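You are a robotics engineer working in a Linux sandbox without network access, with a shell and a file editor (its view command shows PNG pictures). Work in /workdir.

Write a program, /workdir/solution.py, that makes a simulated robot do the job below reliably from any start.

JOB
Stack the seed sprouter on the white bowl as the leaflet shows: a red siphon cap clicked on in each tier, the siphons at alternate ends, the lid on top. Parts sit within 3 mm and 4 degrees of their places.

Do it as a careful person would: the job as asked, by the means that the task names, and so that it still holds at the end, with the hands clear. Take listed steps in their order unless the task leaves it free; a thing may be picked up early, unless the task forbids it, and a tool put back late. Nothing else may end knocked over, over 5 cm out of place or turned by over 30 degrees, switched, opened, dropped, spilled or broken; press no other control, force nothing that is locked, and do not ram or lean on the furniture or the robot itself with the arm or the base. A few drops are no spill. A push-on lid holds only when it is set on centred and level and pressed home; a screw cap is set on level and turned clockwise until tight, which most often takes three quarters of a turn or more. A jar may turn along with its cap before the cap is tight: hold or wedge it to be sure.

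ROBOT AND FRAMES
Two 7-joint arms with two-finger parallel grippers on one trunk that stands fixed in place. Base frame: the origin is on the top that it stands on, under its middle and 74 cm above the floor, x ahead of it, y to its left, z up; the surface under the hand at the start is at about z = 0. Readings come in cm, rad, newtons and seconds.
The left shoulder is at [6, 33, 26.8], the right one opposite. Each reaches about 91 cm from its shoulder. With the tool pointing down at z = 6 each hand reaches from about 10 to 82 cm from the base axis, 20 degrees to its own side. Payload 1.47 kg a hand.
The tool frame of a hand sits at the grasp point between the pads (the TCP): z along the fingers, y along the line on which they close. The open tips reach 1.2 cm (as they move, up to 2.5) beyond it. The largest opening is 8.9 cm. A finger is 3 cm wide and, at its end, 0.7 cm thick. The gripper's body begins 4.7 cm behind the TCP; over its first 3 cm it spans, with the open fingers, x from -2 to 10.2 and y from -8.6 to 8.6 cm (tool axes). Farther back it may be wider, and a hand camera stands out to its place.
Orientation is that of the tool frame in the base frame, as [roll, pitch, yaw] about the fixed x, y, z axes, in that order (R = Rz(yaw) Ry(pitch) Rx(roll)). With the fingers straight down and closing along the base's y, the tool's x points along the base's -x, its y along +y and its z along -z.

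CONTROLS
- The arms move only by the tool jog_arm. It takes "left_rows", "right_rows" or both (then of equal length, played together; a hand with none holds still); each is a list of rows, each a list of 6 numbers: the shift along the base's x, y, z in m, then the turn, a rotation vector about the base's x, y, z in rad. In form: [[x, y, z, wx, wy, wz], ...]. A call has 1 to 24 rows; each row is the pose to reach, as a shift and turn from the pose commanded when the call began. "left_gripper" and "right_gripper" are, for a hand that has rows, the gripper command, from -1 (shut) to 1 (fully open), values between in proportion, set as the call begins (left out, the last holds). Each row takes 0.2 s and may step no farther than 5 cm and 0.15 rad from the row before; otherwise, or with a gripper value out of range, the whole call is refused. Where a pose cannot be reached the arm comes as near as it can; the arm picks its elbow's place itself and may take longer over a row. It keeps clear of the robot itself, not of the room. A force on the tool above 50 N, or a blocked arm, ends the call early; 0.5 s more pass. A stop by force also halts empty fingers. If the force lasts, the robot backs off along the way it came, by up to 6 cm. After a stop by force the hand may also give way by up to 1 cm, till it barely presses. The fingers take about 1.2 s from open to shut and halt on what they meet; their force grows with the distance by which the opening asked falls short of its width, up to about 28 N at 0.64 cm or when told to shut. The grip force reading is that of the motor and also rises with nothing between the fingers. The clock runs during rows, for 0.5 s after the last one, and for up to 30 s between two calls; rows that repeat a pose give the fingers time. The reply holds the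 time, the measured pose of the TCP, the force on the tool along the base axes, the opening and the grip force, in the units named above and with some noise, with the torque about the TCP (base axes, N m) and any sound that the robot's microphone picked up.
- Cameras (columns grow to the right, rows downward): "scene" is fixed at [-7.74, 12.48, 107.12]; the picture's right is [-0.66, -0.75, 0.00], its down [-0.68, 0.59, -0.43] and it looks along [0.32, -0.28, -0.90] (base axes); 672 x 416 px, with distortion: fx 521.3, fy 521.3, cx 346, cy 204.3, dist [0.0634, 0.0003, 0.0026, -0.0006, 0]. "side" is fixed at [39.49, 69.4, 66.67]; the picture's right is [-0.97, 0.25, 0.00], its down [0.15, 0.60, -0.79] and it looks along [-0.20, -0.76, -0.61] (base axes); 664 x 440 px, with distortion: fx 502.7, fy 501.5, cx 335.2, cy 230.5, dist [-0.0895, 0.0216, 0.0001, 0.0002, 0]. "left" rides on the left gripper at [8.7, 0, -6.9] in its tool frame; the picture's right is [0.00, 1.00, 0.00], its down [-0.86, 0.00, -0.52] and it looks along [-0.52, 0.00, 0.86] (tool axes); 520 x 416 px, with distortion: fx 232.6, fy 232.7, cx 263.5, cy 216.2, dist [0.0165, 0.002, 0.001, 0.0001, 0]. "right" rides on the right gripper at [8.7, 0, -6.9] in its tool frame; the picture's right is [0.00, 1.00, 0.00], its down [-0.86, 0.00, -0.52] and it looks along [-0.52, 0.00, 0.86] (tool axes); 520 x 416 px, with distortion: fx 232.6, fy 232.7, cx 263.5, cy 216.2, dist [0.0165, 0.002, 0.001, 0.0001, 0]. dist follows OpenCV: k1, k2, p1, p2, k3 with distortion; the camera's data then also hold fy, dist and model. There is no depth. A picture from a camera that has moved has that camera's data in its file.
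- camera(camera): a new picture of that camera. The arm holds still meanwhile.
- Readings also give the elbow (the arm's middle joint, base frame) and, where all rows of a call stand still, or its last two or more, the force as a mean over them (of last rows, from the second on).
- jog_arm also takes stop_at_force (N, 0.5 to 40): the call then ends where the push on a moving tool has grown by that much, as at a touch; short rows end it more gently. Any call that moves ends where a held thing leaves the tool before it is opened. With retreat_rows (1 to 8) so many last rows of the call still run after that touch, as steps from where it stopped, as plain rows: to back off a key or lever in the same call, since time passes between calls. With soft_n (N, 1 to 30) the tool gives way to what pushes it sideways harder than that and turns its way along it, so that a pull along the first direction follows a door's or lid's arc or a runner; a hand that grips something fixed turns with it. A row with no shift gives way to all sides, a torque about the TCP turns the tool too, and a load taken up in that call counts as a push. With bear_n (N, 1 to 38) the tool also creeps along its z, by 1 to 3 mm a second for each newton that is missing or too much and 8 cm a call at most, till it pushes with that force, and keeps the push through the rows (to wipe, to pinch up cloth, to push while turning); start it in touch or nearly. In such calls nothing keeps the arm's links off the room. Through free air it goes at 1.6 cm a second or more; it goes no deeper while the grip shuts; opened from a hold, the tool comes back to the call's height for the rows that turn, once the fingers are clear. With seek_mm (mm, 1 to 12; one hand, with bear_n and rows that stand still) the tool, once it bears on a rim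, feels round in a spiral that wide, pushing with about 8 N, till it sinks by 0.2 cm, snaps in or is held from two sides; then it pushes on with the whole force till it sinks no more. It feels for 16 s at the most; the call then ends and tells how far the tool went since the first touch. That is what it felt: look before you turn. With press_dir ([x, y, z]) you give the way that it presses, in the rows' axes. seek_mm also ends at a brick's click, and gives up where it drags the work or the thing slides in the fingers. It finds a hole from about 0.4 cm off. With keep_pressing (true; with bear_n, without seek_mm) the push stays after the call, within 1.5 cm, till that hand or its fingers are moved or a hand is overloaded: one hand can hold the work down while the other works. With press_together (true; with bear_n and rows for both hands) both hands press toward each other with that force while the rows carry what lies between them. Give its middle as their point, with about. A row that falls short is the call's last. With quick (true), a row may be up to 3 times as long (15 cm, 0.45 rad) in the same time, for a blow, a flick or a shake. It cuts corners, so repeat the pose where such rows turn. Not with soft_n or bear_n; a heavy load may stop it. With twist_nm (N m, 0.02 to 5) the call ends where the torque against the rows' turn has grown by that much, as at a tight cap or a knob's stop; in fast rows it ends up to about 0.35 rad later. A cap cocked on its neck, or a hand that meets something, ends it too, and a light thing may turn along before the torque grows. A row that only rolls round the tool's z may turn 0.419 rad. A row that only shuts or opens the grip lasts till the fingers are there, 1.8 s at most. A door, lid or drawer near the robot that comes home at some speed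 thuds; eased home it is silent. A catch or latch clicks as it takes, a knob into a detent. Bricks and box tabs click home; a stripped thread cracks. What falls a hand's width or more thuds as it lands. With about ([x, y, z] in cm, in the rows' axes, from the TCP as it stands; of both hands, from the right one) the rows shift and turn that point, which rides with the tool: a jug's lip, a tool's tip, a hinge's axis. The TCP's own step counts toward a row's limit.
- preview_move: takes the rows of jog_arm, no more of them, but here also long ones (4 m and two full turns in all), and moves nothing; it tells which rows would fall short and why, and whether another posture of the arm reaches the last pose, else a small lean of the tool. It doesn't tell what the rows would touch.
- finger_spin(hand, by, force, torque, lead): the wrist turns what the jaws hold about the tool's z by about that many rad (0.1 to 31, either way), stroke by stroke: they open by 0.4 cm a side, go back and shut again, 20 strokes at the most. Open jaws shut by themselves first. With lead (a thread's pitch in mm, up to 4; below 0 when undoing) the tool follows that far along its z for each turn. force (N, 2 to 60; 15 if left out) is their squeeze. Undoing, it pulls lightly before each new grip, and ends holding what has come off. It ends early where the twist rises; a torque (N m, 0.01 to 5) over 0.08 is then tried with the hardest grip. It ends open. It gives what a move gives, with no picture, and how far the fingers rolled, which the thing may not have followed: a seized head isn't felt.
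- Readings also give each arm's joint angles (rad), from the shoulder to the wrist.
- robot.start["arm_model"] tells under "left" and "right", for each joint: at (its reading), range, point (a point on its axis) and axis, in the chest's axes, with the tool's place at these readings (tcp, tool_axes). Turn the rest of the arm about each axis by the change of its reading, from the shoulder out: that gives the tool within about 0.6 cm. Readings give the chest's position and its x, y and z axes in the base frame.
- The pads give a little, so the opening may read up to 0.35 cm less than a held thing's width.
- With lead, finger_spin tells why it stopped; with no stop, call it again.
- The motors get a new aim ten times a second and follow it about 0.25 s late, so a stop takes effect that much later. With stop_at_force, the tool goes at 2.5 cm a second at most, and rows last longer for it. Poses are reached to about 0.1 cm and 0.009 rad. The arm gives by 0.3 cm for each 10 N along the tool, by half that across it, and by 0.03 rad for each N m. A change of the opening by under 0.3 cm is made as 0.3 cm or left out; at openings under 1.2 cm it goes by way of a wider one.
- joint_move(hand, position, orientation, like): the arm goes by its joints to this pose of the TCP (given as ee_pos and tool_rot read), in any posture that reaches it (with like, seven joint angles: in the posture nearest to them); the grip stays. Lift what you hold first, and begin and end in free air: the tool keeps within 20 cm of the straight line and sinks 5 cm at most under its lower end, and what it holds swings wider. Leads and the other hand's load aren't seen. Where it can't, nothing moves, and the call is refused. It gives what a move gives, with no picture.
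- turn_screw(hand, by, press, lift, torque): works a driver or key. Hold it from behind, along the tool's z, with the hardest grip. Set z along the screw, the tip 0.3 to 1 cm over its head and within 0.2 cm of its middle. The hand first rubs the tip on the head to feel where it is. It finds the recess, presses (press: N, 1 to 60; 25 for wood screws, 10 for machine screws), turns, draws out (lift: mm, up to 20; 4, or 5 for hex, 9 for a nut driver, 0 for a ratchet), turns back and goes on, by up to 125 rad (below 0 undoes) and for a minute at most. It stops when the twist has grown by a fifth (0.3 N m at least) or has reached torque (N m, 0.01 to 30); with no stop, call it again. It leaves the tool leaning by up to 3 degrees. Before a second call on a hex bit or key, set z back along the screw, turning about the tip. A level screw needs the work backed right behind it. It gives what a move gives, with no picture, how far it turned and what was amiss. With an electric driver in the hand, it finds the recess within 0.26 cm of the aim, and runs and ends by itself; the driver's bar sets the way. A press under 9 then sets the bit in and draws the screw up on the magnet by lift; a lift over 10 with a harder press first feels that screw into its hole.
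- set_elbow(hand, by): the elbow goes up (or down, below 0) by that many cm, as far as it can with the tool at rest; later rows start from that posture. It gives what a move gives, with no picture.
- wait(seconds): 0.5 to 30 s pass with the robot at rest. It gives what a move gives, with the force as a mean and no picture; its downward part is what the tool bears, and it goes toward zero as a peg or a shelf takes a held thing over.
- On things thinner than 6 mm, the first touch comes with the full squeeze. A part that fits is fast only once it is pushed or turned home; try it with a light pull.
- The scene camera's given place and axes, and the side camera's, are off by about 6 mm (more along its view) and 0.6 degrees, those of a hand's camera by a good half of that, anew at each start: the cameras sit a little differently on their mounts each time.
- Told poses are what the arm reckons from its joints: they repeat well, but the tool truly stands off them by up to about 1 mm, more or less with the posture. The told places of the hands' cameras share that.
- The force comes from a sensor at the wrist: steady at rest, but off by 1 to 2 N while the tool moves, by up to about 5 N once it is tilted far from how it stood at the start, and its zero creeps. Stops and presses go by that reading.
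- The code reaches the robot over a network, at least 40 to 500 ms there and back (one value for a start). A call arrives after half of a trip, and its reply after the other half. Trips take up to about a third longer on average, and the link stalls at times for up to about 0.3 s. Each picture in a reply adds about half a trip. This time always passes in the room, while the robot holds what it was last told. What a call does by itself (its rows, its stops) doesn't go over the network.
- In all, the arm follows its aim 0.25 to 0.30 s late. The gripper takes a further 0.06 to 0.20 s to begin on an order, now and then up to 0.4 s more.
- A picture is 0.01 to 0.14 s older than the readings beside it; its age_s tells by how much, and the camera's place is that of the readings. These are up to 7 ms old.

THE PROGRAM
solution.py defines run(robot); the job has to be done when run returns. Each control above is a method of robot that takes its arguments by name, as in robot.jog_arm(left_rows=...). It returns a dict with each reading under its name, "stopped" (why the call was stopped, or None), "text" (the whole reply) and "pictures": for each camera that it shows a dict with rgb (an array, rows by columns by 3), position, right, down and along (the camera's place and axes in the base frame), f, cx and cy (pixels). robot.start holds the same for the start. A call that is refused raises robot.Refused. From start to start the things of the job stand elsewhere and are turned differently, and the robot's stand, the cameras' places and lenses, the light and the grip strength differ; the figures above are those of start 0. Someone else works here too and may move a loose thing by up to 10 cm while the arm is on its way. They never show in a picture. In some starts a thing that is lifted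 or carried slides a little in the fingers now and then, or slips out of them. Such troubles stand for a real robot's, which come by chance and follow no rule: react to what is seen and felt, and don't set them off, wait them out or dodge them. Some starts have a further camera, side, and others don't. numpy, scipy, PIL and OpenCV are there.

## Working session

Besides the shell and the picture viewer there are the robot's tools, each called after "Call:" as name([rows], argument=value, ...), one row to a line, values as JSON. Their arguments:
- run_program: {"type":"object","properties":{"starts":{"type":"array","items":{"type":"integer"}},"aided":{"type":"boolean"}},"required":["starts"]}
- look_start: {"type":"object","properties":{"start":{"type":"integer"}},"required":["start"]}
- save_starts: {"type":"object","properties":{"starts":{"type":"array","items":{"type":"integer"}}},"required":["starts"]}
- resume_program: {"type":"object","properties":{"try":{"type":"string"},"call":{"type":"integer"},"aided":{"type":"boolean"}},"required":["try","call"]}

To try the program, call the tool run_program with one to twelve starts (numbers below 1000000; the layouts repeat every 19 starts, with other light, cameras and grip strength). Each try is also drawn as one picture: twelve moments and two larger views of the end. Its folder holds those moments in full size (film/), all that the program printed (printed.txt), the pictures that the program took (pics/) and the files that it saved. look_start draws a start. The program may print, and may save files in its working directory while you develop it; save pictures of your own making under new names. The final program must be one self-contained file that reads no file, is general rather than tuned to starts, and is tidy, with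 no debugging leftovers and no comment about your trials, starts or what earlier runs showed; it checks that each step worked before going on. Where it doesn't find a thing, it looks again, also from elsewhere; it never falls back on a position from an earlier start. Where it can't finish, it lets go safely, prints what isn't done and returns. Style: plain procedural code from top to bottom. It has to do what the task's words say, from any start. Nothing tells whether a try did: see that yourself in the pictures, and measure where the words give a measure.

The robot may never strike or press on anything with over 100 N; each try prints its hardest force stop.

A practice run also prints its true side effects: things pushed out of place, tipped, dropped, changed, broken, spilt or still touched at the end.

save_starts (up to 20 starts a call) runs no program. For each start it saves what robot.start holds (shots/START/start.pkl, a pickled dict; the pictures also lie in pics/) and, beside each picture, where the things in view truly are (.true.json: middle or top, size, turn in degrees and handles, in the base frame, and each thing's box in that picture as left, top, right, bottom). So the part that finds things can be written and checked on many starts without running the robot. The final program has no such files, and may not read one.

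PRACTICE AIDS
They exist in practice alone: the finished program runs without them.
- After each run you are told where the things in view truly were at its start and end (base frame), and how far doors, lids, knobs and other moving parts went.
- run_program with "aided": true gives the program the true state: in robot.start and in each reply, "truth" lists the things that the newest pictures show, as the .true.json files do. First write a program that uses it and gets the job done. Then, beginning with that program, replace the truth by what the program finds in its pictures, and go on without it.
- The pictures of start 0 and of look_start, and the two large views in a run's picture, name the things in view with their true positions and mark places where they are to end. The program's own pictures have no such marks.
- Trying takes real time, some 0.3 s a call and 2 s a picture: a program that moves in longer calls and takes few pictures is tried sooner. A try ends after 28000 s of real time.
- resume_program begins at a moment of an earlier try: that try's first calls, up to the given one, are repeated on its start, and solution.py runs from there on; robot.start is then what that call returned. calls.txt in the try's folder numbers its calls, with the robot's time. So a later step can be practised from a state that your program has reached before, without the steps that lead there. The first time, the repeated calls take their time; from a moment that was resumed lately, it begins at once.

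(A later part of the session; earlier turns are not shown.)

```bash
cd /workdir && cat src/d_look.py
```

```text
# ---------------------------------------------------------------- looking about

def busy_penalty(hand):
    """It is worth a little to go on with the arm that is at work."""
    return 0.6 * (np.abs(joints(hand) - PARKED).max() < 0.2)


def aim(target, eyes, hands=HANDS, most=22.0):
    """A plan to put a hand camera at one of these (cost, place), with the target well in its picture."""
    options = []
    for cost, place in eyes:
        sight = unit(target - place)
        for lean in (CAMERA_SLANT, 12.0, -8.0):
            for yaw in range(0, 360, 30):
                R = tool_axes(yaw, lean)
                off = np.degrees(np.arccos(min(1.0, sight @ R @ CAMERA_ALONG)))
                if off < most and sight @ R @ CAMERA_DOWN < 0.15:
                    options.append({"cost": cost + off / 50, "route": [(place - R @ CAMERA_PLACE, R)]})
    return cheapest(choose(hand, [{**option, "cost": option["cost"] + busy_penalty(hand)} for option in options],
                           WIDE, floor=SAFE_HEIGHT + 0.4) for hand in hands)


def look(plan):
    if not (plan and travel(plan)):
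        return None
    set_gap(plan["hand"], WIDE)
    return take_picture(plan["hand"])


def look_down(target, height, hands=HANDS):
    eyes = [(np.hypot(x, y) / 3 + up / 5, target + [x, y, height + up])
            for x, y in ((0, 0), (3, 0), (0, 3), (0, -3), (7, 0)) for up in (0, 4)]
    return look(aim(target, eyes, hands))


def nearer_hand(item):
    return "left" if item["p"][1] > 0 else "right"


def box_round(item, reach):
    x, y, _ = item["p"]
    return x - reach, x + reach, y - reach, y + reach


def same_way(item, like):
    """These things look the same after half a turn: take the way round that is nearer to the known one."""
    return item if item["R"][:, 0] @ like["R"][:, 0] > 0 else {**item, "R": item["R"] @ turn("z", 180)}


def well_seen(item, share=0.6):
    return item is not None and item["found"] > share and item["spread"] < 0.25


def stack_top():
    return stack_parts()[-1]


def note_stack(top):
    yaw = yaw_of(top["R"]) + 180 * max(state["level"] - 1, 0)
    state["bowl"] = thing("bowl", top["p"] - UP * TIER_RISE * state["level"], turn("z", yaw))
    if state["level"] == 0 or np.linalg.norm(top["p"][:2] - state["plumb"]) > 0.5:
        state["plumb"] = top["p"][:2]


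def find_stack(view):
    """Measure the stack's top rim anew; someone may have shifted it."""
    top = stack_top()
    doubt = (1, 1, 0.1, 0.003, 0.003, 0.1)
    seen = fit([view], top, doubt, rim_only=True)
    if not well_seen(seen, 0.75):
        view = hide(view, [state["leaflet"]])
        rough = find_trays([view], top["kind"], top["p"][2], box_round(top, 12), 1)[0]
        again = fit([view], same_way(rough, top), doubt, rim_only=True)
        seen = again if again["found"] > seen["found"] else seen
    log("   stack", seen["p"], yaw_of(seen["R"]), "shift", seen["p"] - top["p"], "found", seen["found"], seen["spread"], "tilt", tilt_of(seen["R"]), off_truth(seen))
    if not well_seen(seen, 0.55) or abs(seen["p"][2] - top["p"][2]) > 0.5:
        return False
    note_stack(seen)
    return True


def look_at_stack():
    """A picture from above in which the stack was found, or None."""
    for height in (18, 23, 30):
        view = look_down(stack_top()["p"], height)
        if view and find_stack(view):
            return view
    return None


def extra_views():
    """Pictures from over the corners and the middle of the table."""
    views = []
    for x, y in ((22, 40), (45, 45), (33, 0), (14, -14), (24, state["side"] + 14), (48, state["side"] + 16)):
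        views.append(look_down(np.array([x, y, 0.0]), 34))
    return [view for view in views if view]


def survey(thorough=False):
    """Find roughly all that is not stacked yet; tells whether all of it was found."""
    views = extra_views() if thorough else []
    for hand in sorted(HANDS, key=busy_penalty) * 2:
        go_to(hand, LOOKOUT)
    for hand in HANDS:
        set_gap(hand, WIDE)
        views.append(take_picture(hand))
    if state["leaflet"] is None:
        state["leaflet"] = find_leaflet(views)
        state["side"], state["end"] = find_table_ends(views)
        if state["leaflet"] is not None:
            state["front"] = state["leaflet"]["p"][0] + LEAFLET_DEPTH
    views = [hide(view, [state["leaflet"]]) for view in views]
    table = (6, state["front"] - 5, state["side"] + 3, state["end"] - 3)
    lid = find_trays(views, "lid", BOARD + DEPTH["lid"], table, 1)[0]
    state["lid"] = lid if lid["score"] > 0.55 else None
    if state["level"] == 0 and state["astray"] is None:
        bowl = find_trays([hide(view, [state["lid"]]) for view in views], "bowl", BOWL_HEIGHT, table, 1)[0]
        if bowl["score"] > 0.5 and (state["bowl"] is None or np.linalg.norm(bowl["p"] - state["bowl"]["p"]) > 3):
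            state["bowl"] = same_way(bowl, state["bowl"] or bowl)
    others = [hide(view, stack_parts() + [state["lid"]]) for view in views]
    tiers = find_trays(others, "tier", BOARD + DEPTH["tier"], table, 5)
    taken = [item["p"] for item in stack_parts() + [state["lid"]] if item is not None] + list(SHOULDER.values())
    state["tiers"] = [tier for tier in tiers if tier["score"] > 0.42
                      and all(np.linalg.norm((tier["p"] - p)[:2]) > 6 for p in taken)][:3 - state["level"]]
    state["caps"] = []
    for view in sorted(views, key=lambda view: eye(view)[1]):
        for spot in red_spots(hide(view, stack_parts()), 1.5):
            x, y, _ = spot["p"]
            known = [cap for cap in state["caps"] if cap["source"] is not view]
            if -12 < x < state["front"] + 3 and state["side"] - 3 < y < state["end"] + 1:
                if all(np.linalg.norm(cap["p"] - spot["p"]) > 3 for cap in known):
                    state["caps"].append({**thing("cap", spot["p"], np.eye(3)), "source": view})
    log("survey", *[(t["kind"], t["p"], round(t["score"], 2)) for t in [lid] + tiers], "caps", [c["p"] for c in state["caps"]], "bowl", state["bowl"] and state["bowl"]["p"], state["side"], state["end"])
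    return all_found()


def all_found():
    loose = len(state["tiers"]) + len(state["caps"]) + (state["lid"] is not None) + (state["astray"] is not None)
    return state["bowl"] is not None and loose + state["level"] + state["clicked"] + state["capped"] >= 7


def bowl_views(hand):
    """Where to look at the bowl from: near and far, off the picture's middle, and from both long sides."""
    bowl = state["bowl"]
    outward = heading_of(bowl["p"] - SHOULDER[hand])
    views = []
    for yaw, aside, height in ((130, 0, 17), (0, 11, 24), (0, -11, 24), (-130, 0, 19)):
        options = []
        for swing in (0, 20, -20, 40, -40):
            for lean in (CAMERA_SLANT, 18.0):
                R = tool_axes(outward + yaw + swing, lean)
                place = bowl["p"] + UP * height + aside * R[:, 1]
                options.append({"cost": abs(swing) / 40 + (lean < 20), "route": [(place - R @ CAMERA_PLACE, R)]})
        views.append(options)
    for side in (90, -90):
        options = []
        for swing in (0, 15, -15, 30, -30):
            for slant in (44, 36):
                R = tool_axes(yaw_of(bowl["R"]) + side + swing, CAMERA_SLANT - slant)
                route = [(bowl["p"] - R @ (22 * CAMERA_ALONG + CAMERA_PLACE), R)]
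                options.append({"cost": abs(swing) / 30 + (slant < 40), "route": route})
        views.insert(1 if (yaw_of(bowl["R"]) + side - outward) % 360 < 180 else -1, options)
    return views


def calibrate(hand):
    """Learn how the hand's camera really sits, from the bowl; also see on which side the bowl's blue dot is."""
    sightings, plans = [], bowl_views(hand)
    for options in plans:
        view = look(choose(hand, options, WIDE, floor=SAFE_HEIGHT + 0.4))
        if view is None:
            continue
        view = hide(view, [state["leaflet"], state["lid"]])
        rough = same_way(find_trays([view], "bowl", BOWL_HEIGHT, box_round(state["bowl"], 12), 1)[0], state["bowl"])
        seen = fit([view], rough, (2, 2, 1, 0.02, 0.02, 0.2), rim_only=True)
        log("   bowl", seen["p"], yaw_of(seen["R"]), rough["score"], seen["found"], seen["spread"])
        if rough["score"] > 0.4 and np.linalg.norm((rough["p"] - state["bowl"]["p"])[:2]) > 3:
            state["bowl"] = rough
            return False
        if well_seen(seen):
            sightings.append((view, seen["edges"][0]))
    if len(sightings) < 4:
        return False
    bowl, agree = fit_mount(hand, state["bowl"], sightings)
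    if not agree:
        state["mount"][hand] = np.zeros(6)
        return False
    state["dot"] += sum(dot_votes(view, bowl) for view, _ in sightings)
    note_stack(bowl)
    return True


def measure_tray(view, item):
    """A loose tier or the lid in a near picture, wherever it now stands."""
    kind = item["kind"]
    masked = hide(view, [other for other in obstacles([item]) if other["kind"] in ("leaflet", "bowl")])
    seen = fit([view], item, STANDING[kind])
    if not well_seen(seen, 0.8):
        for rough in find_trays([masked], kind, item["p"][2], box_round(item, 12), 2):
            taken = any(np.linalg.norm((rough["p"] - o["p"])[:2]) < 4 for o in obstacles([item]) if o["kind"] == kind)
            for doubt in (STANDING[kind], (3, 3, 3, 0.3, 0.3, 0.3)) if rough["score"] > 0.35 and not taken else ():
                again = fit([view], same_way(rough, item), doubt, (20, 12, 6, 3, 2, 2))
                seen = again if again["found"] > seen["found"] + 0.05 else seen
    log("  ", kind, seen["p"], yaw_of(seen["R"]), "tilt", tilt_of(seen["R"]), "shift", seen["p"] - item["p"], "found", seen["found"], seen["spread"], off_truth(seen))
    if not well_seen(seen):
        return None
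    shift = np.linalg.norm((seen["p"] - item["p"])[:2])
    item.update(p=seen["p"], R=seen["R"])
    return shift


def inspect_tray(item):
    """Look at a loose tier or the lid from straight above; of a tier, also see at which end its spigot is."""
    votes = 0.0
    for height in (18, 21, 16, 24):
        view = look_down(item["p"], height, [nearer_hand(item)]) or look_down(item["p"], height)
        shift = measure_tray(view, item) if view else None
        if shift is None or shift > 2.5:
            continue
        votes += spigot_votes(view, item) if item["kind"] == "tier" else 9.0
        if abs(votes) > 1.5:
            item["R"] = item["R"] @ turn("z", 0 if votes > 0 else 180)
            return True
    return False


def nearest_spot(view, cap, reach=12.0):
    """The red spot that is this cap, and none of the others."""
    others = [c for c in state["caps"] if c is not cap]
    spots = red_spots(hide(view, [state["leaflet"]]), cap["p"][2])
    if state["clicked"] == state["level"] or cap["p"][2] < BOWL_HEIGHT:
        spots = [s for s in spots if all(sample(hide(view, stack_parts())["free"], s["pixel"][None]) > 0)]
    spots = [s for s in spots if np.linalg.norm(s["p"] - cap["p"]) < min(
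        [reach] + [max(d, 12 * (d > 2.5)) for d in (np.linalg.norm((s["p"] - c["p"])[:2]) for c in others)])]
    return min(spots, key=lambda spot: np.linalg.norm(spot["p"] - cap["p"]), default=None)


def cap_eyes(cap, views, ends):
    """Places to see a cap from: in free sight, well apart from the earlier ones and, if asked, facing an end."""
    eyes = []
    blocking = obstacles([cap])
    for slant in (0, 20, 35, 48):
        for heading in range(0, 360, 30) if slant else (0,):
            way = turn("z", heading) @ turn("y", slant) @ UP
            line = cap["p"] + np.linspace(1.5, 16, 20)[:, None] * way
            nearest = min([np.degrees(np.arccos(min(1, way @ unit(eye(view) - cap["p"])))) for view in views] + [40])
            room = min([distance_to(item, line).min() for item in blocking] + [1.6])
            facing = abs(way @ cap["R"][:, 2]) if ends else 1.0
            if room > 0.4 and nearest > 18 and facing > 0.45:
                cost = (40 - nearest) / 12 + 2.5 * (1.6 - room) + (0 if views else slant / 30) + 8 * max(0.72 - facing, 0)
                eyes += [(cost, cap["p"] + 19 * way), (cost + 0.5, cap["p"] + 23 * way)]
    return eyes


def inspect_cap(cap, hands=HANDS):
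    """Look at a cap from several sides till its place and axis are known; also try to see which end is open."""
    views, spots, known = [], [], False
    for _ in range(7):
        plan = aim(cap["p"], cap_eyes(cap, views, known), [views[0]["name"]] if views else hands)
        if known and (plan is None or plan["cost"] > 6 or len(views) > 3):
            break
        if plan is None and views:
            hands, views, spots = [other(views[0]["name"])], [], []
            continue
        view = look(plan)
        if view is None:
            continue
        spot = nearest_spot(view, cap)
        if spot is None:
            return False
        if np.linalg.norm(spot["p"] - cap["p"]) > 2.5:
            views, spots, known = [], [], False
            cap["p"] = spot["p"]
            continue
        views, spots = views + [view], spots + [spot]
        if len(views) == 1:
            cap["p"] = spot["p"]
            continue
        seen = fit_cap(views[-3:], spots[-3:])
        log("   cap", seen["p"], seen["R"][:, 2], "found", seen["found"], seen["spread"], off_truth(seen))
        known = well_seen(seen, 0.7) and seen["p"][2] > 0.3
        if not known:
            views, spots = views[-1:], spots[-1:]
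            continue
        votes = sum(hole_votes(view, seen) for view in views)
        cap.update(p=seen["p"], R=seen["R"] @ turn("x", 0 if votes >= 0 else 180), sure=abs(votes) >= 0.8)
        if cap["sure"]:
            break
    return known
```

```bash
cd /workdir && cat src/e_handle.py
```

```text
# ---------------------------------------------------------------- taking and putting down

def holding(hand):
    load = state["load"][hand]
    return load is not None and HELD_GAP[load["kind"]][0] < opening(hand) < HELD_GAP[load["kind"]][1]


def tool_for(item, load):
    """The tool pose at which a thing that sits so in the hand has this pose."""
    R = item["R"] @ load["R"].T
    return item["p"] - R @ load["p"], R


def grip(item, p, R, gap, cost=0.0):
    """The option of taking a thing, and nothing with it, at this tool pose; one that is like a failed grip costs more."""
    between = ground_grid(-1.4, 1.5, -gap / 2, gap / 2, 0.2, tip_reach(gap) - 0.2) @ R.T + p
    if any(distance_to(near, between).min() < 0 for near in obstacles([item]) if np.linalg.norm(near["p"] - p) < 13):
        cost = np.inf
    for place, axes, blocked_at in state["failed"]:
        if np.linalg.norm(place - item["p"]) < 2.0:
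            alike = abs(axes[:, 1] @ R[:, 1]) > 0.9
            if blocked_at is None:
                cost += alike * (1.0 + 1.5 * (angle_between(axes, R) < 15))
            elif lowest(p, R, gap) < blocked_at + 0.05:
                cost += 2.0 + 2.0 * alike
    load = in_tool(p, R, item)
    return {"cost": cost, "load": load, "gap": gap, "route": [(p, R), hover_over(p, R, gap, load)]}


def forget(item):
    state["tiers"] = [tier for tier in state["tiers"] if tier is not item]
    state["caps"] = [cap for cap in state["caps"] if cap is not item]
    state["lid"] = None if state["lid"] is item else state["lid"]


def squared(load):
    """How a thing sits in the hand once the pads have drawn it to their middle and turned it flat to them."""
    R = load["R"]
    if load["kind"] == "tier":
        k = np.abs(R[1, :2]).argmax()
        normal = R[:, k] * np.sign(R[1, k])
        touched, twist = -np.sign(load["p"][1]) * normal * ([HALF_LENGTH, HALF_WIDTH][k] - WALL / 2), np.cross(normal, [0, 1, 0])
    else:
        touched = R[:, 2] * (load["kind"] == "lid")
        twist = np.cross(R[:, 2], unit(R[:, 2] * ([0, 1, 0] if abs(R[1, 2]) > 0.7 else [1, 0, 1])))
    rotation = Rotation.from_rotvec(twist).as_matrix()
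    return thing(load["kind"], (load["p"] + touched) * [1, 0, 1] - rotation @ touched, rotation @ R)


def firmness(middle, axis):
    """How well the pads cover a cap with this middle and axis in the tool frame, from 0 to 1."""
    points = middle[..., None, :] + np.linspace(-CAP_HALF, CAP_HALF, 23)[:, None] * axis
    by_ends = 0.5 * (abs(axis[1]) > 0.7)
    depth = np.minimum(PAD_HALF - np.abs(points[..., 0]), tip_reach(2 * CAP_RADIUS) + by_ends - points[..., 2])
    return np.clip(depth / 0.4, 0, 1).mean(-1)


def take(item, plan):
    """From the pose over a thing: go down, shut the fingers on it and lift it."""
    hand = plan["hand"]
    p, R = tool_for(item, plan["load"])
    over = np.r_[p[:2], pose(hand)[0][2]]
    short = lower(hand, p, R) if settle(hand, over, R) else 9.0
    now = in_tool(*pose(hand), item)
    blocked = short > 0.3 and not (item["kind"] == "cap" and short < 1.2 and firmness(now["p"], now["R"][:, 2]) > 0.14)
    blocked_at = lowest(*pose(hand), opening(hand)) if blocked else None
    if short > 0.08:
        rise(hand, 0.1)
    if not blocked:
        set_gap(hand, 0)
        state["load"][hand] = squared(in_tool(*pose(hand), item))
        log("   shut", opening(hand), force(hand), state["load"][hand]["p"])
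    if holding(hand):
        forget(item)
        state["taken"] = item
        if not (rise(hand, 1.0, pace=0.3) or jog(hand, over, pace=1.2)) and holding(hand):
            return True
    else:
        state["failed"].append((item["p"], R, blocked_at))
    return False


def clicked():
    return "snap" in state["heard"] or "click" in state["heard"]


def press(hand, newtons):
    """Press down harder and harder, easing off any side load, till a click is heard or this force is reached."""
    zero, way = force(hand), [np.zeros(3)]
    for _ in range(16):
        push = force(hand) - zero
        if clicked() or push[2] > newtons - 1:
            break
        shift = np.r_[np.clip(0.02 * push[:2], -0.15, 0.15), -np.clip(0.03 * (newtons - push[2]), 0.06, 0.2)]
        if call("jog_arm", **{hand + "_rows": [np.r_[shift / 100, 0, 0, 0].tolist()] * 2})["stopped"]:
            return
        way.append(way[-1] + shift)
        log("   press", pose(hand)[0], force(hand), state["heard"])
    call("jog_arm", **{hand + "_rows": [np.r_[(step - way[-1]) / 100, 0, 0, 0].tolist() for step in way[::-1]]})


def let_go(hand):
    """Open the fingers a little and draw them straight up."""
    state["load"][hand] = None
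    set_gap(hand, max(opening(hand) + 1.0, OPEN_GAP["tier"]))
    rise(hand, 3.5, pace=1.0)


def free_places(kind, spare=()):
    """The places where tiers or the lid once stood, and where there is room for such a thing now."""
    points = corners(kind) * [1, 1, 0] * (2.5 if kind == "cap" else 1) + UP
    return [place for place in state["places"] if (kind != "cap" or place["kind"] == "tier")
            and all(distance_to(item, placed(place, points)).min() > 0.2 for item in obstacles(spare))]


def put_back(hand):
    """Set down what a hand still holds, as it stood before, on a free place."""
    load = state["load"][hand]
    if holding(hand):
        come_clear(hand)
        options = []
        for place in free_places(load["kind"]):
            for yaw in range(0, 360, 30 if load["kind"] == "cap" else 180):
                if load["kind"] == "cap":
                    R = turn("z", yaw) @ state["taken"]["R"]
                    goal = thing("cap", place["p"] + UP * cap_height(R[2, 2]), R)
                else:
                    goal = thing(load["kind"], place["p"] + UP * DEPTH[load["kind"]], place["R"] @ turn("z", yaw))
                p, R = tool_for(goal, load)
                options.append({"cost": np.linalg.norm(p - pose(hand)[0]) / 30,
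                                "route": [(p, R), hover_over(p, R, opening(hand), load)]})
        plan = choose(hand, options, opening(hand), load)
        if plan:
            travel(plan)
        for _ in range(8):
            p, R = pose(hand)
            if not holding(hand) or jog(hand, p - UP * 4, pace=0.2, stop_at_force=3.5):
                break
    if load is not None:
        let_go(hand)


def check_load(hand, view):
    """See how the held thing sits in the fingers now; it may have slid.

    Of a cap, one picture cannot tell which way it slid, so one that did counts as not held well.
    """
    item, frame = held(hand), pose(hand)
    kind = item["kind"]
    doubt = np.array(SLIDE[kind])
    view = hide({**view, "free": view["near"]}, [state["leaflet"]] * (kind == "lid"))
    seen = fit([view], item, doubt, (6, 3, 2, 2), kind == "cap", frame)
    if kind == "cap":
        log("   cap in hand", in_tool(*frame, seen)["p"] - state["load"][hand]["p"], "found", seen["found"], off_truth(item))
        return seen["found"] > 0.5 and np.linalg.norm(seen["p"] - item["p"]) < 0.3
    if seen["found"] < 0.85:
        slides = [np.array([x, 0, z, 0, pitch, 0]) for x in np.arange(-1.6, 1.7, 0.2) for z in np.arange(-0.6, 1.7, 0.3)
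                  for pitch in np.arange(-0.21, 0.22, 0.035)]
        again = fit([view], moved(item, best_change(view, item, slides, frame, False), frame), doubt, frame=frame)
        seen = again if again["found"] > seen["found"] + 0.05 else seen
    log("   in hand", in_tool(*frame, seen)["p"], "shift", in_tool(*frame, seen)["p"] - state["load"][hand]["p"], "turn", np.degrees(Rotation.from_matrix(frame[1].T @ seen["R"] @ item["R"].T @ frame[1]).as_rotvec()), "found", seen["found"], seen["spread"], off_truth(seen))
    if well_seen(seen):
        state["load"][hand] = in_tool(*frame, seen)
    return well_seen(seen)


def look_pose(R, load):
    """Where, with these tool axes, the camera sees the stack's rim past what the hand holds."""
    top = stack_top()
    ahead, aside = unit(R[:, 0] * [1, 1, 0]), unit(R[:, 1] * [1, 1, 0])
    length, width = np.abs(np.array([ahead, aside]) @ top["R"][:, :2]) @ [HALF_LENGTH, HALF_WIDTH]
    offset = {"tier": (length - 1.5) * ahead + (width - 1.5) * np.sign(load["p"][1]) * aside + UP * 15,
              "cap": (length - 1.5) * ahead + UP * 15, "lid": 2.0 * ahead + UP * 21}[load["kind"]]
    return top["p"] + offset - R @ CAMERA_PLACE, R


def seats(kind):
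    """The ways in which the next thing of this kind may sit on the stack."""
    top = stack_top()
    if kind == "tier":
        return [tier_seat(state["level"])]
    if kind == "lid":
        return [thing("lid", top["p"] + UP * LID_PLATE, top["R"] @ turn("z", yaw)) for yaw in (0, 180)]
    return [thing("cap", placed(top, SPIGOT + UP * CAP_HALF), top["R"] @ turn("z", yaw)) for yaw in range(0, 360, 15)]


def seat_options(load):
    """Routes from a seat on the stack up to the pose for looking at it, for a thing that sits so in the hand."""
    options = []
    for way, seat in enumerate(seats(load["kind"])):
        p, R = tool_for(seat, load)
        askew = abs(R[:, 1] @ stack_top()["R"][:, 0]) if load["kind"] == "cap" else 0.0
        if askew < 0.3:
            options.append({"cost": 4 * askew, "way": way, "route": [(p, R), (p + UP * 4, R), look_pose(R, load)]})
    return options


def bring_to_stack(hand):
    """Carry the held thing to just over its seat, measuring both on the way; gives the seat, or None."""
    load = state["load"][hand]
    for _ in range(3):
        plan = choose(hand, seat_options(load), opening(hand))
        before = stack_top()["p"]
        if not (plan and travel(plan) and holding(hand) and find_stack(hide(take_picture(hand), [held(hand)]))):
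            return None
        if np.linalg.norm(stack_top()["p"] - before) < 1.5:
            break
    seat = seats(load["kind"])[plan["way"]]
    for _ in range(3):
        p, R = tool_for(seat, state["load"][hand])
        over = p + UP * (4.2 if load["kind"] == "cap" else 2.6)
        if jog(hand, np.r_[p[:2], max(pose(hand)[0][2] - 2, over[2])], R, pace=1.2) or not settle(hand, over, R):
            return None
        if not (holding(hand) and check_load(hand, take_picture(hand))):
            return None
        if np.linalg.norm(tool_for(seat, state["load"][hand])[0] - p) < 0.3:
            return seat
    return None


# ---------------------------------------------------------------- tiers and lid

def tray_grips(item):
    """Ways to hold the lid by its knob, or to pinch a tier's wall; the tool leans only where it has to.

    Best is a long side, 2 cm behind its middle: then the camera looks down inside the front wall and sees a clean rim.
    """
    if item["kind"] == "lid":
        tip, leans = tip_reach(2 * KNOB_RADIUS), (0, 20, -20, 35, -35)
        spots = [(min(abs(swing) / 10, 6), UP * 0.35, yaw + swing) for yaw in (90, -90) for swing in (0, 15, -15, 45, -45, 90)]
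    else:
        tip, leans = tip_reach(WALL), (0, 25, -25)
        spots = [(cost, [-ahead * way, side * (HALF_WIDTH - WALL / 2), -2.0], 90 - 90 * way)
                 for ahead, cost in ((2, 0), (4, 1.5), (0, 2), (-2, 2), (-4, 3)) for side in (1, -1) for way in (1, -1)]
        spots += [(3.5, [WALL / 2 - HALF_LENGTH, 0, -2.0], yaw) for yaw in (90, -90)]
    options = []
    for lean in leans:
        for cost, spot, yaw in spots:
            R = tool_axes(yaw, lean)
            p = spot + UP * PAD_HALF * abs(R[2, 0]) - tip * R[:, 2]
            options.append(grip(item, placed(item, p), item["R"] @ R, OPEN_GAP[item["kind"]], cost + abs(lean) / 4))
    return options


def tray_plan(item, hand):
    """The best grip with which this hand can take a tier or the lid; with one that cannot seat it, it is only moved."""
    options = tray_grips(item)
    onward = [(k, seat["route"]) for k, option in enumerate(options) for seat in seat_options(option["load"])]
    costs = best_postures(hand, [route for _, route in onward], 1.0, None, [item], -0.5)[0]
    for k, option in enumerate(options):
        option["cost"] += busy_penalty(hand) + min([DETOUR] + [cost for (owner, _), cost in zip(onward, costs) if owner == k])
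    return choose(hand, options, OPEN_GAP[item["kind"]], spare=[item])


def take_tray(item):
    """Pick up a tier or the lid, unless it has been moved since it was inspected; gives the hand that holds it."""
    for _ in range(3):
        plan = cheapest(tray_plan(item, hand) for hand in HANDS) if inspect_tray(item) else None
        log("  grip", plan and (plan["hand"], plan["cost"], plan["load"]["p"], plan["posture"]))
        if plan is None or not travel(plan):
            break
        set_gap(plan["hand"], plan["gap"])
        before = dict(item)
        shift = measure_tray(take_picture(plan["hand"]), item)
        if shift is not None and shift < 0.5 and angle_between(item["R"], before["R"]) < 4:
            item.update(before)
            if tilt_of(item["R"]) < 2 and item["p"][2] < BOARD + DEPTH[item["kind"]] + 0.5 and plan["cost"] < DETOUR:
                state["places"].append({**item, "p": item["p"] - UP * DEPTH[item["kind"]]})
            return plan["hand"] if take(item, plan) else None
    return None


def nest(hand):
    """Lower the held tier or lid till its foot is inside the rim below, and let go of it.

    Each foot has a little play, which is used to draw the stack plumb over the bowl.
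    """
    for nudge in NUDGES:
        seat = bring_to_stack(hand)
        if seat is None:
            return False
        p, R = tool_for(seat, state["load"][hand])
        aim_at = p + [*nudge, 0]
        settle(hand, aim_at + UP * 1.3, R)
        short = lower(hand, aim_at - UP * 0.4, R) - 0.4 if holding(hand) else 0.0
        log("  nest", short, state["read"][hand + "_ft_torque"])
        if not holding(hand):
            return False
        if -0.3 < short < 0.33:
            settle(hand, p + [*0.8 * (state["plumb"] - seat["p"][:2]), short], R)
            log("  pull", state["plumb"] - seat["p"][:2], pose(hand)[0] - p, force(hand))
            let_go(hand)
            return True
        rise(hand, 3.0)
    return False


def on_stack(kind, view):
    """The tier or lid that lies on the stack, if one does, and whether it is seated there."""
    seat = seats(kind)[0]
    seen = fit([view], seat, (1, 1, 0.5, 0.05, 0.05, 0.1), rim_only=True)
    if not well_seen(seen, 0.8):
        rough = find_trays([view], kind, seat["p"][2], box_round(seat, 7), 1)[0]
        again = fit([view], same_way(rough, seat), (2, 2, 1.5, 0.2, 0.2, 0.2), (20, 12, 6, 3, 2, 2))
        seen = again if again["found"] > seen["found"] + 0.05 else seen
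    off = in_tool(seat["p"], seat["R"], seen)
    log("  on stack", kind, off["p"], "yaw", yaw_of(off["R"]), "tilt", tilt_of(seen["R"]), "found", seen["found"], seen["spread"], off_truth(seen))
    if not well_seen(seen) or off["p"][2] < -2.0:
        return None, False
    seated = abs(off["p"][2]) < 0.25 and tilt_of(seen["R"]) < 1.6 and np.linalg.norm(off["p"][:2]) < 1.0
    return seen, seated and (kind == "lid" or spigot_votes(view, seen) > -1)


def check_top(kind, attempt, hands=HANDS):
    """Look whether the next tier, or the lid, sits on the stack as it should; one that does not is noted as loose."""
    view = look_down(seats(kind)[0]["p"], 18, hands) or look_down(seats(kind)[0]["p"], 18)
    seen, seated = on_stack(kind, view) if view else (None, False)
    if seated and kind == "lid":
        log("  lid off plumb", seen["p"][:2] - state["plumb"])
        seated = np.linalg.norm(seen["p"][:2] - state["plumb"]) < 0.22 + 0.05 * attempt
    state["astray"] = None if seated else seen
    if view and seen is None:
        find_stack(view)
    if seated and kind == "tier":
        state["level"] += 1
        note_stack(seen)
    return seated


def stack_tier(attempt):
    """Stack the next tier; the one nearest to the caps goes first, which makes room for handling them."""
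    caps = np.mean([cap["p"] for cap in state["caps"]] or [np.zeros(3)], axis=0)
    tiers = sorted(state["tiers"], key=lambda tier: np.linalg.norm(tier["p"] - caps))
    hand = take_tray(state["astray"] or tiers[attempt // 2 % len(tiers)]) if tiers else None
    return hand is not None and nest(hand) and check_top("tier", attempt, [hand])


def close_lid(attempt):
    hand = take_tray(state["lid"]) if state["lid"] else None
    return hand is not None and nest(hand) and check_top("lid", attempt, [hand])
```

```bash
cd /workdir && cat src/f_caps.py src/g_run.py; cat dev_near.py dev_plan.py dev_leaf.py
```

```text
# ---------------------------------------------------------------- caps

def cap_height(upward):
    """How high a cap's middle is over its lowest point, given the upward part of its axis."""
    return CAP_RADIUS * np.sqrt(max(1 - upward ** 2, 0)) + CAP_HALF * abs(upward)


def pad_place(axis, leans, aside=0.0, step=0.0):
    """Where in the tool frame to hold a cap so that the finger tips stay off the table, or a step in it, at both leans.

    Also gives how firm that hold is, from 0 to 1.
    """
    tip = tip_reach(2 * CAP_RADIUS)
    x, z = np.meshgrid(np.arange(-2, 2.01, 0.05), tip + np.arange(-1.2, 1.2, 0.05))
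    middle = np.stack([x, 0 * x, z], -1).reshape(-1, 3)
    firm = firmness(middle, axis) - (0.3 if aside else 0.02) * np.abs(middle[:, 0] - aside)
    for lean, spare in zip(leans, (0.12 + step, -0.05)):
        up = tool_axes(0, lean)[2]
        firm[tip * up[2] - PAD_HALF * abs(up[0]) - middle @ up + cap_height(axis @ up) < spare] = -1
    return middle[firm.argmax()], firm.max()


def upright_lean(axis):
    """The lean of the tool at which a cap with this axis in the tool frame stands upright."""
    return np.degrees(np.arctan2(axis[0], -axis[2]))


def turning_grips(cap):
    """Ways to take a cap across its side in order to stand it up, or to turn it halfway there."""
    axis = cap["R"][:, 2]
    heading = heading_of(axis)
    options, holds = [], {}
    for lean in LEANS:
        for yaw in range(0, 360, 30) if abs(axis[2]) > 0.96 else (heading, heading + 180):
            R = tool_axes(yaw, lean)
            standing = upright_lean(axis @ R)
            for cost, then in ((0, round(standing)), (4, round(wrap(standing + 90))), (4, round(wrap(standing - 90)))):
                for aside in (0.0, 0.9, -0.9) if lean == then == 0 else (0.0,):
                    if min(LEANS) <= then <= max(LEANS):
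                        key = (lean, then, aside, round(standing))
                        holds[key] = holds.get(key) or pad_place(axis @ R, (lean, then), aside)
                        middle, firm = holds[key]
                        if firm > 0.15:
                            extra = 1 - firm + 2 * abs(aside) + max(-30 - min(lean, then), 0) / 20
                            options.append({**grip(cap, cap["p"] - R @ middle, R, OPEN_GAP["cap"], cost + extra), "then": then})
    return options


def carrying_grips(cap):
    """Ways to take a cap anyhow, best across its side or its ends, only to lay it down in a better place."""
    axis = cap["R"][:, 2]
    heading = heading_of(axis)
    options = []
    for lean in LEANS:
        middle = pad_place(np.array([0.0, 1.0, 0.0]), (lean, lean))[0]
        for swing in range(0, 360, 15):
            R = tool_axes(heading + swing, lean)
            across = abs(axis @ R[:, 1])
            cost = abs(lean) / 40 + 8 * across * np.sqrt(max(1 - across ** 2, 0)) + 5.5
            # A cap that lies against something is taken by the edge of the pads.
            for aside in (0, 0.9, -0.9, 1.3, -1.3) if lean == 0 else -np.sign(lean) * np.arange(0, 2.5, 0.3):
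                p = cap["p"] - R @ middle + aside * turn("z", heading + swing)[:, 0]
                firm = firmness((cap["p"] - p) @ R, axis @ R)
                if firm > 0.15 or aside == 0:
                    options.append({**grip(cap, p, R, 3.7, cost + (aside != 0) * (1 + abs(aside) + 3 * (1 - firm))), "then": lean})
    # Next to a board's edge the finger tips have to stay above the board.
    for lean in (0, -15, 15, -30, 30) if cap["p"][2] < cap_height(axis[2]) + BOARD / 2 else ():
        for yaw in range(0, 360, 30) if abs(axis[2]) > 0.96 else (heading + 90, heading - 90):
            R = tool_axes(yaw, lean)
            middle, firm = pad_place(axis @ R, (lean, lean), step=BOARD)
            if firm > 0.15:
                options.append({**grip(cap, cap["p"] - R @ middle, R, 3.7, 7.0 + abs(lean) / 15 - firm), "then": lean})
    return options


def set_down_plan(hand, load, lean, cap, spots):
    """On which of these spots to set a cap down at this lean: near to where it is, and if it lies, handy to stand up."""
    axis = tool_axes(0, lean) @ load["R"][:, 2]
    swing = heading_of(axis) if abs(axis[2]) < 0.7 else 0.0
    options = []
    for place, heading, onward in spots:
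        R = tool_axes(heading - swing, lean)
        p = place + UP * cap_height(axis[2]) - R @ load["p"]
        cost = np.linalg.norm((place - cap["p"])[:2]) / 20 + (0 if axis[2] > 0.7 else onward if axis[2] > -0.7 else 10)
        options.append({"cost": cost, "route": [(p, R), hover_over(p, R, OPEN_GAP["cap"], load)]})
    return choose(hand, options, OPEN_GAP["cap"], spare=[cap])


def cap_spots(cap):
    """Free places and headings to lay a cap on, each with what it then costs to stand the cap up."""
    spots = [(place["p"], heading, 0.0) for place in free_places("cap", [cap]) or state["places"][:1]
             for heading in range(0, 360, 30)]
    lying = [thing("cap", place + UP * CAP_RADIUS, turn("z", heading) @ turn("y", 90)) for place, heading, _ in spots]
    costs = np.full(len(spots), DETOUR)
    for option in turning_grips(lying[0]) if spots else ():
        poses = [tool_for(goal, option["load"]) for goal in lying]
        routes = [[(p, R), hover_over(p, R, option["gap"], option["load"])] for p, R in poses]
        for hand in HANDS if abs(upright_lean(option["load"]["R"][:, 2]) - option["then"]) < 1 else ():
            down = set_down_plan(hand, option["load"], option["then"], cap, spots)
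            if down:
                costs = np.minimum(costs, best_postures(hand, routes, 3.5, None, [cap], -0.5)[0] + down["cost"] + 0.6)
    return [(place, heading, cost) for (place, heading, _), cost in zip(spots, costs)]


def regrasp_plan(cap):
    """The best way to take a cap and set it down nearer to upright."""
    options = [option for option in turning_grips(cap) + carrying_grips(cap) if option["cost"] < np.inf]
    spots, best = cap_spots(cap), None
    for hand in HANDS if options else ():
        costs, postures = best_postures(hand, [option["route"] for option in options], 3.5, None, [cap], -0.5)
        costs += [option["cost"] + busy_penalty(hand) for option in options]
        onward = {}
        for k in np.argsort(costs):
            if costs[k] + 0.3 > (best["cost"] if best else 1e3):
                break
            option, load = options[k], squared(options[k]["load"])
            key = (option["then"], *np.round(load["R"][:, 2], 1))
            if key not in onward:
                onward[key] = set_down_plan(hand, load, option["then"], cap, spots)
            if onward[key]:
                cost = costs[k] + onward[key]["cost"]
                best = cheapest([best, {**option, "cost": cost, "hand": hand, "posture": postures[k], "spots": spots}])
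    return best


def direct_plan(cap, hand):
    """The best way for this hand to take an upright cap from above and bring it to its spigot."""
    if cap["R"][2, 2] < 0.96 or not cap["sure"]:
        return None
    p = cap["p"] + UP * (tip_reach(2 * CAP_RADIUS) - 0.2)
    options = [grip(cap, p, tool_axes(yaw), OPEN_GAP["cap"], busy_penalty(hand)) for yaw in range(0, 360, 15)]
    onward = choose(hand, seat_options(options[0]["load"]), 2 * CAP_RADIUS, spare=[cap])
    plan = choose(hand, options, OPEN_GAP["cap"], spare=[cap]) if onward else None
    return plan and {**plan, "cost": plan["cost"] + onward["cost"]}


def take_cap(cap, plan):
    """Go over a cap, see that it is still there, and pick it up."""
    hand = plan["hand"]
    if not travel(plan):
        return False
    set_gap(hand, plan["gap"])
    seen = fit([take_picture(hand)], cap, (0.2, 0.2, 0.08, 0.002, 0.002, 0.03), (8, 4, 2, 2), frame=(cap["p"], np.eye(3)))
    log("   cap from hover", seen["p"] - cap["p"], "found", seen["found"], off_truth(seen))
    if seen["found"] < 0.45 or np.linalg.norm(seen["p"] - cap["p"]) > 0.7:
        state["failed"].append((cap["p"], pose(hand)[1], None))
        return False
    cap.update(p=seen["p"], R=seen["R"])
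    return take(cap, plan)


def set_cap_down(hand, lean, spots):
    """Set the held cap down on a free place at this lean of the tool; gives the cap as it should then be."""
    plan = set_down_plan(hand, state["load"][hand], lean, held(hand), spots)
    if not (plan and travel(plan) and holding(hand)):
        return None
    p, R = plan["route"][0]
    short = lower(hand, p - UP * 0.6, R, touch=3.0) - 0.6
    log("  set down", short, opening(hand))
    if not holding(hand) or short > 1.0:
        return None
    rise(hand, 0.05)
    cap = held(hand)
    let_go(hand)
    state["caps"].append(cap)
    return cap


def set_on_spigot(hand):
    """Slip the held cap over the top tier's spigot and let go of it there."""
    state["heard"] = ""
    for nudge in NUDGES:
        seat = bring_to_stack(hand)
        if seat is None:
            break
        seat["p"][:2] += nudge
        p, R = tool_for(seat, state["load"][hand])
        settle(hand, p + UP * 3.0, R)
        if holding(hand) and not jog(hand, p + UP * 1.7, R, pace=0.15, stop_at_force=3.5):
            lower(hand, p - UP * 0.4, R)
        log("  cap touch", pose(hand)[0] - p, force(hand))
        # A cap that has only brushed the spigot slides on at the next push.
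        if holding(hand) and 0.6 < pose(hand)[0][2] - p[2] < 1.7:
            lower(hand, p - UP * 0.2, R, touch=5.0)
            log("  cap again", pose(hand)[0] - p, force(hand))
        if not holding(hand):
            break
        if pose(hand)[0][2] - p[2] < 0.75:
            let_go(hand)
            return True
        rise(hand, 3.0)
    return False


def cap_in_tier(view):
    """The cap that a picture shows in the top tier, if any, and whether it is on the spigot."""
    top = stack_top()
    for spot in red_spots(view, top["p"][2] - 1.8):
        where = (spot["p"] - top["p"]) @ top["R"]
        if across_outline(where) < 0:
            log("  cap in tier", where, spot["area"])
            return thing("cap", spot["p"], np.eye(3)), np.linalg.norm((where - SPIGOT)[:2]) < 0.45
    return None, False


def press_cap():
    """Press the cap on the spigot with the shut finger tips till it clicks home."""
    tips = thing("cap", UP * (tip_reach(0) + CAP_HALF), tool_axes(0))
    plan = cheapest(choose(hand, [{**option, "cost": option["cost"] + busy_penalty(hand)} for option in seat_options(tips)], 0.0)
                    for hand in HANDS)
    view = look(plan)
    if view and find_stack(view) and cap_in_tier(view)[1]:
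        hand = plan["hand"]
        set_gap(hand, 0)
        p, R = tool_for(seats("cap")[plan["way"]], tips)
        if settle(hand, p + UP * 2.0, R) and 0.1 < lower(hand, p - UP * 0.5, R) < 1.4:
            press(hand, 46)
        rise(hand, 5.0, pace=0.8)


def bring_cap(cap):
    """Take a cap, set it down and take it again till it stands upright in the hand; then set it on the spigot."""
    hands = HANDS
    for _ in range(5):
        if cap is None or not inspect_cap(cap, hands):
            break
        plan = cheapest(direct_plan(cap, hand) for hand in HANDS) or regrasp_plan(cap)
        log("  cap plan", plan and (plan["hand"], round(plan["cost"], 2), plan.get("then"), plan["load"]["p"], plan["load"]["R"][:, 2], plan["posture"]))
        if plan is None or not take_cap(cap, plan):
            break
        if "then" not in plan:
            return set_on_spigot(plan["hand"])
        cap, hands = set_cap_down(plan["hand"], plan["then"], plan["spots"]), [plan["hand"]]
    return False


def fit_siphon(attempt):
    """Set a cap on the top tier's spigot and click it home."""
    caps = sorted(state["caps"], key=lambda cap: np.linalg.norm(cap["p"] - stack_top()["p"]))
    if caps and not state["capped"]:
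        state["capped"] = bring_cap(state["astray"] or caps[attempt // 3 % len(caps)])
    if state["capped"] and not clicked():
        press_cap()
    view = look_at_stack() if state["capped"] and clicked() else None
    if not (view and cap_in_tier(view)[1]):
        return False
    state.update(clicked=state["clicked"] + 1, capped=False, heard="")
    return True
# ---------------------------------------------------------------- the job

def look_again(kind, attempt):
    """After a failed step: put down what is held and find everything anew; tells whether the step is done after all."""
    for hand in HANDS:
        put_back(hand)
    if kind == "cap":
        view = look_at_stack()
        if view:
            cap, state["capped"] = cap_in_tier(view)
            state["astray"] = None if state["capped"] else cap
    elif kind is not None and check_top(kind, attempt):
        return True
    if attempt % 4 == 3 or not survey():
        survey(thorough=True)
    if state["astray"] is not None:
        astray = state["astray"]
        for item in obstacles():
            if item["kind"] == kind and np.linalg.norm((item["p"] - astray["p"])[:2]) < (2 if kind == "cap" else 7):
                forget(item)
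        if kind == "lid":
            state["lid"] = astray
        else:
            state[kind + "s"].append(astray)
    return False


def persist(step, kind, tries):
    """Try a step till it is seen to have worked."""
    for attempt in range(tries):
        log("STEP", step.__name__, attempt, "level", state["level"])
        try:
            if step(attempt) or look_again(kind, attempt):
                state["astray"] = None
                return True
        except state["robot"].Refused as refusal:
            print("A call was refused:", refusal)
    return False


def get_ready(attempt):
    """Find the parts, learn how the hand cameras sit, and see which way round the bowl stands."""
    if attempt == 0 and not survey():
        return False
    for hand in HANDS:
        if state["bowl"] is None or not (state["mount"][hand].any() or calibrate(hand)):
            return False
    log("dot", state["dot"])
    if state["dot"] < 0:
        state["bowl"]["R"] = state["bowl"]["R"] @ turn("z", 180)
    return True


def run(robot):
    state.update(robot=robot, read=dict(robot.start), wood={}, mount={hand: np.zeros(6) for hand in HANDS},
                 load={hand: None for hand in HANDS}, bowl=None, leaflet=None, lid=None, tiers=[], caps=[],
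                 level=0, clicked=0, capped=False, plumb=None, dot=0.0, heard="", astray=None, taken=None, places=[], failed=[],
                 unreached={hand: [] for hand in HANDS})
    # Till the walls are seen, the arms go no farther out than they stand at the start.
    centres, radii = robot_balls("right", joints("right"), WIDE)[:2]
    state.update(front=62.0, side=min(-47.0, (centres[0, :, 1] - radii).min() - 0.5))
    steps = [("finding the parts", get_ready, None, 5)]
    for number in (1, 2, 3):
        steps += [(f"tier {number}", stack_tier, "tier", 8), (f"the cap of tier {number}", fit_siphon, "cap", 12)]
    steps.append(("the lid", close_lid, "lid", 8))
    while steps and persist(*steps[0][1:]):
        steps.pop(0)
    try:
        for hand in sorted(HANDS, key=busy_penalty):
            put_back(hand)
            go_to(hand, LOOKOUT)
    except robot.Refused as refusal:
        print("A call was refused:", refusal)
    print("Not done: " + ", ".join(step[0] for step in steps) + "." if steps else "The sprouter is stacked.")
from dev_plan import *
def scene(s,level):
    setup(s); state.update(failed=[],places=[],clicked=0,astray=None,unreached={'left':[],'right':[]}); setq('right',LOOKOUT)
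    for k in range(level):
        caps=np.mean([c['p'] for c in state['caps']],0); t=min(state['tiers'],key=lambda t:np.linalg.norm(t['p']-caps)); forget(t)
        state['places'].append({**t,'p':t['p']-UP*4}); state['level']+=1
    state['caps']=[]
def against(what,rng):
    if what=='stack':
        b=state['bowl']; o=outline(0,8); k=rng.integers(len(o)); pt=o[k]; n=unit(np.sign(pt)*np.maximum(np.abs(pt)-[HALF_LENGTH-CORNER,HALF_WIDTH-CORNER],0))
        pt=placed(b,np.r_[pt,0]); n=b['R']@np.r_[n,0]
    else:
        L=state['leaflet']
        if what=='front': pt=placed(L,np.array([0,rng.uniform(-21,21),0])); n=-L['R'][:,0]
        else: sg=rng.choice([-1,1]); pt=placed(L,np.array([rng.uniform(0,8),sg*21,0])); n=sg*L['R'][:,1]
    a=rng.choice([90,90,rng.uniform(0,90),rng.uniform(0,90),0])*rng.choice([-1,1]); gap=rng.choice([0,0,0.5,1.5])
    d=CAP_HALF*np.cos(np.radians(a))+CAP_RADIUS*abs(np.sin(np.radians(a)))+gap
    cap=thing('cap',(pt+n*d)*[1,1,0]+UP*CAP_RADIUS,turn('z',heading_of(n)+a+rng.choice([0,180]))@turn('y',90)); cap['sure']=True
    return cap,a,gap,heading_of(n)
if __name__=='__main__':
    what=sys.argv[1]; rng=np.random.default_rng(int(sys.argv[2])); ok=0; N=int(sys.argv[3])
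    for i in range(N):
        s=int(rng.integers(19)); level=int(rng.integers(1,4)); scene(s,level)
        cap,a,gap,hn=against(what,rng); state['caps']=[cap]; t0=time.time()
        pl=regrasp_plan(cap); ok+=pl is not None
        txt='NONE'
        if pl:
            R=pl['route'][0][1]; txt='%s cost %.1f lean %.0f firm %.2f across %.2f'%(pl['hand'],pl['cost'],np.degrees(np.arctan2(R[2,0],-R[2,2])),firmness(pl['load']['p'],pl['load']['R'][:,2]),abs(pl['load']['R'][1,2]))
        print(s,'level',level,cap['p'][:2],'normal %.0f'%hn,'angle %.0f'%a,'gap',gap,txt,'%.1fs'%(time.time()-t0),flush=True)
    print(what,ok,'of',N)
from dev_env import *
import dev_env
def log(*a): pass
dev_env.log=log
def setq(hand,q):
    state['read'][hand+'_joint angles']=list(q); state['read'][other(hand)+'_joint angles']=list(PARKED)
STAT=[]
def go(plan,load=None,gap=3):
    h=plan['hand']
    state['read'][other(h)+'_joint angles']=list(PARKED)
    q0=joints(h); path=find_path(h,plan['posture'],gap,load)
    setq(h,plan['posture'])
    if path is None: return 'NOPATH'
    if load is None: return len(path)
    line=np.vstack([np.linspace(a,b,15) for a,b in zip([q0]+path,path)]); tcp,tool=forward(h,line)[:2]; tip=tcp+2.4*tool[:,:,2]
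    L=np.linalg.norm(np.diff(tip,axis=0),axis=1).sum(); STAT.append((load['kind']+('R' if 'way' not in plan else ''),tip[:,2].max(),L,len(path)))
    return '%d z%.0f L%.0f'%(len(path),tip[:,2].max(),L)
def carry(pl,make,gap):
    h=pl['hand']; state['load'][h]=pl['load']; p2=make(); b=go(p2,pl['load'],gap); state['load'][h]=None
    return p2,b
def sim(s):
    setup(s); state.update(failed=[],places=[],clicked=0,astray=None,unreached={'left':[],'right':[]})
    [c.update(sure=True) for c in state['caps']]; setq('right',LOOKOUT); out=[]; t0=time.time()
    for level in range(3):
        caps=np.mean([c['p'] for c in state['caps']],0)
        t=min(state['tiers'],key=lambda t:np.linalg.norm(t['p']-caps))
        pl=cheapest(tray_plan(t,h) for h in HANDS)
        if not pl: out.append('T:FAIL'); 
        else:
            a=go(pl); forget(t)
            p2,b=carry(pl,lambda:choose(pl['hand'],seat_options(pl['load']),0.3),0.3)
            out.append('T%s%.1f(%s,%s)'%(pl['hand'][0],pl['cost'],a,b))
        forget(t); state['places'].append({**t,'p':t['p']-UP*4}); state['level']+=1
        cap=min(state['caps'],key=lambda c:np.linalg.norm(c['p']-stack_top()['p']))
        txt='C%d:'%round(tilt_of(cap['R']))
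        for k in range(4):
            pl=cheapest(direct_plan(cap,h) for h in HANDS) or regrasp_plan(cap)
            if not pl: txt+='FAIL'; break
            a=go(pl); forget(cap)
            if 'then' not in pl:
                p2,b=carry(pl,lambda:choose(pl['hand'],seat_options(pl['load']),1.7),1.7)
                txt+='D%s%.1f(%s,%s)'%(pl['hand'][0],pl['cost'],a,b); break
            pl['load']=squared(pl['load']); p2,b=carry(pl,lambda:set_down_plan(pl['hand'],pl['load'],pl["then"],cap,pl["spots"]),1.7)
            lean=np.degrees(np.arctan2(pl['route'][0][1][2,0],-pl['route'][0][1][2,2]))
            txt+='%s%s[%.0f>%d%s]%.1f(%s,%s) '%('S' if upright_lean(squared(pl['load'])['R'][:,2]).round()==pl['then'] and pl['gap']<3.5 else 'L',pl['hand'][0],lean,pl['then'],'e' if pl['gap']>3.5 else 's' if abs(pl['load']['R'][1,2])>0.2 else '',pl['cost'],a,b)
            p,R=p2['route'][0]; cap=thing('cap',p+R@pl['load']['p'],R@pl['load']['R']); cap['sure']=True; state['caps'].append(cap)
        forget(cap); out.append(txt)
    pl=cheapest(tray_plan(state['lid'],h) for h in HANDS)
    if pl:
        a=go(pl); forget(state['lid']); p2,b=carry(pl,lambda:choose(pl['hand'],seat_options(pl['load']),2.3),2.3)
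    out.append('Lid%s%.1f(%s,%s)'%(pl['hand'][0],pl['cost'],a,b) if pl else 'Lid:FAIL')
    print(s,' | '.join(out),'%.0fs'%(time.time()-t0),flush=True)
if __name__=='__main__':
    for s in map(int,sys.argv[1:]): sim(s)
    for k in('tier','capR','cap','lid'):
        a=np.array([s[1:] for s in STAT if s[0]==k]); print(k,len(a),*[np.percentile(a[:,i],[50,75,90,100]) for i in range(3)])
from dev_tape import *
for name in sys.argv[1:]:
    d=glob.glob(f'runs/{name}')[0]; tape=pickle.load(open(d+'/tape.pkl','rb')); last={}
    print('==',name)
    for n,(call_,kw,r) in enumerate(tape):
        if isinstance(r,str): continue
        for t in r.get('truth') or []:
            if t['name'] in ('sprouter leaflet','tray board','siphon board','drip bowl'):
                now=np.r_[t['centre'],t['yaw']]
                if t['name'] in last and (np.abs(now-last[t['name']][1])>[0.15,0.15,0.15,1.5]).any():
                    print('  ',t['name'],'between',last[t['name']][0],'and',n,last[t['name']][1],'->',now)
                    last[t['name']]=(n,now)
                elif t['name'] in last: last[t['name']]=(n,last[t['name']][1]) if call_=='camera' else last[t['name']]
                else: last[t['name']]=(n,now)
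```

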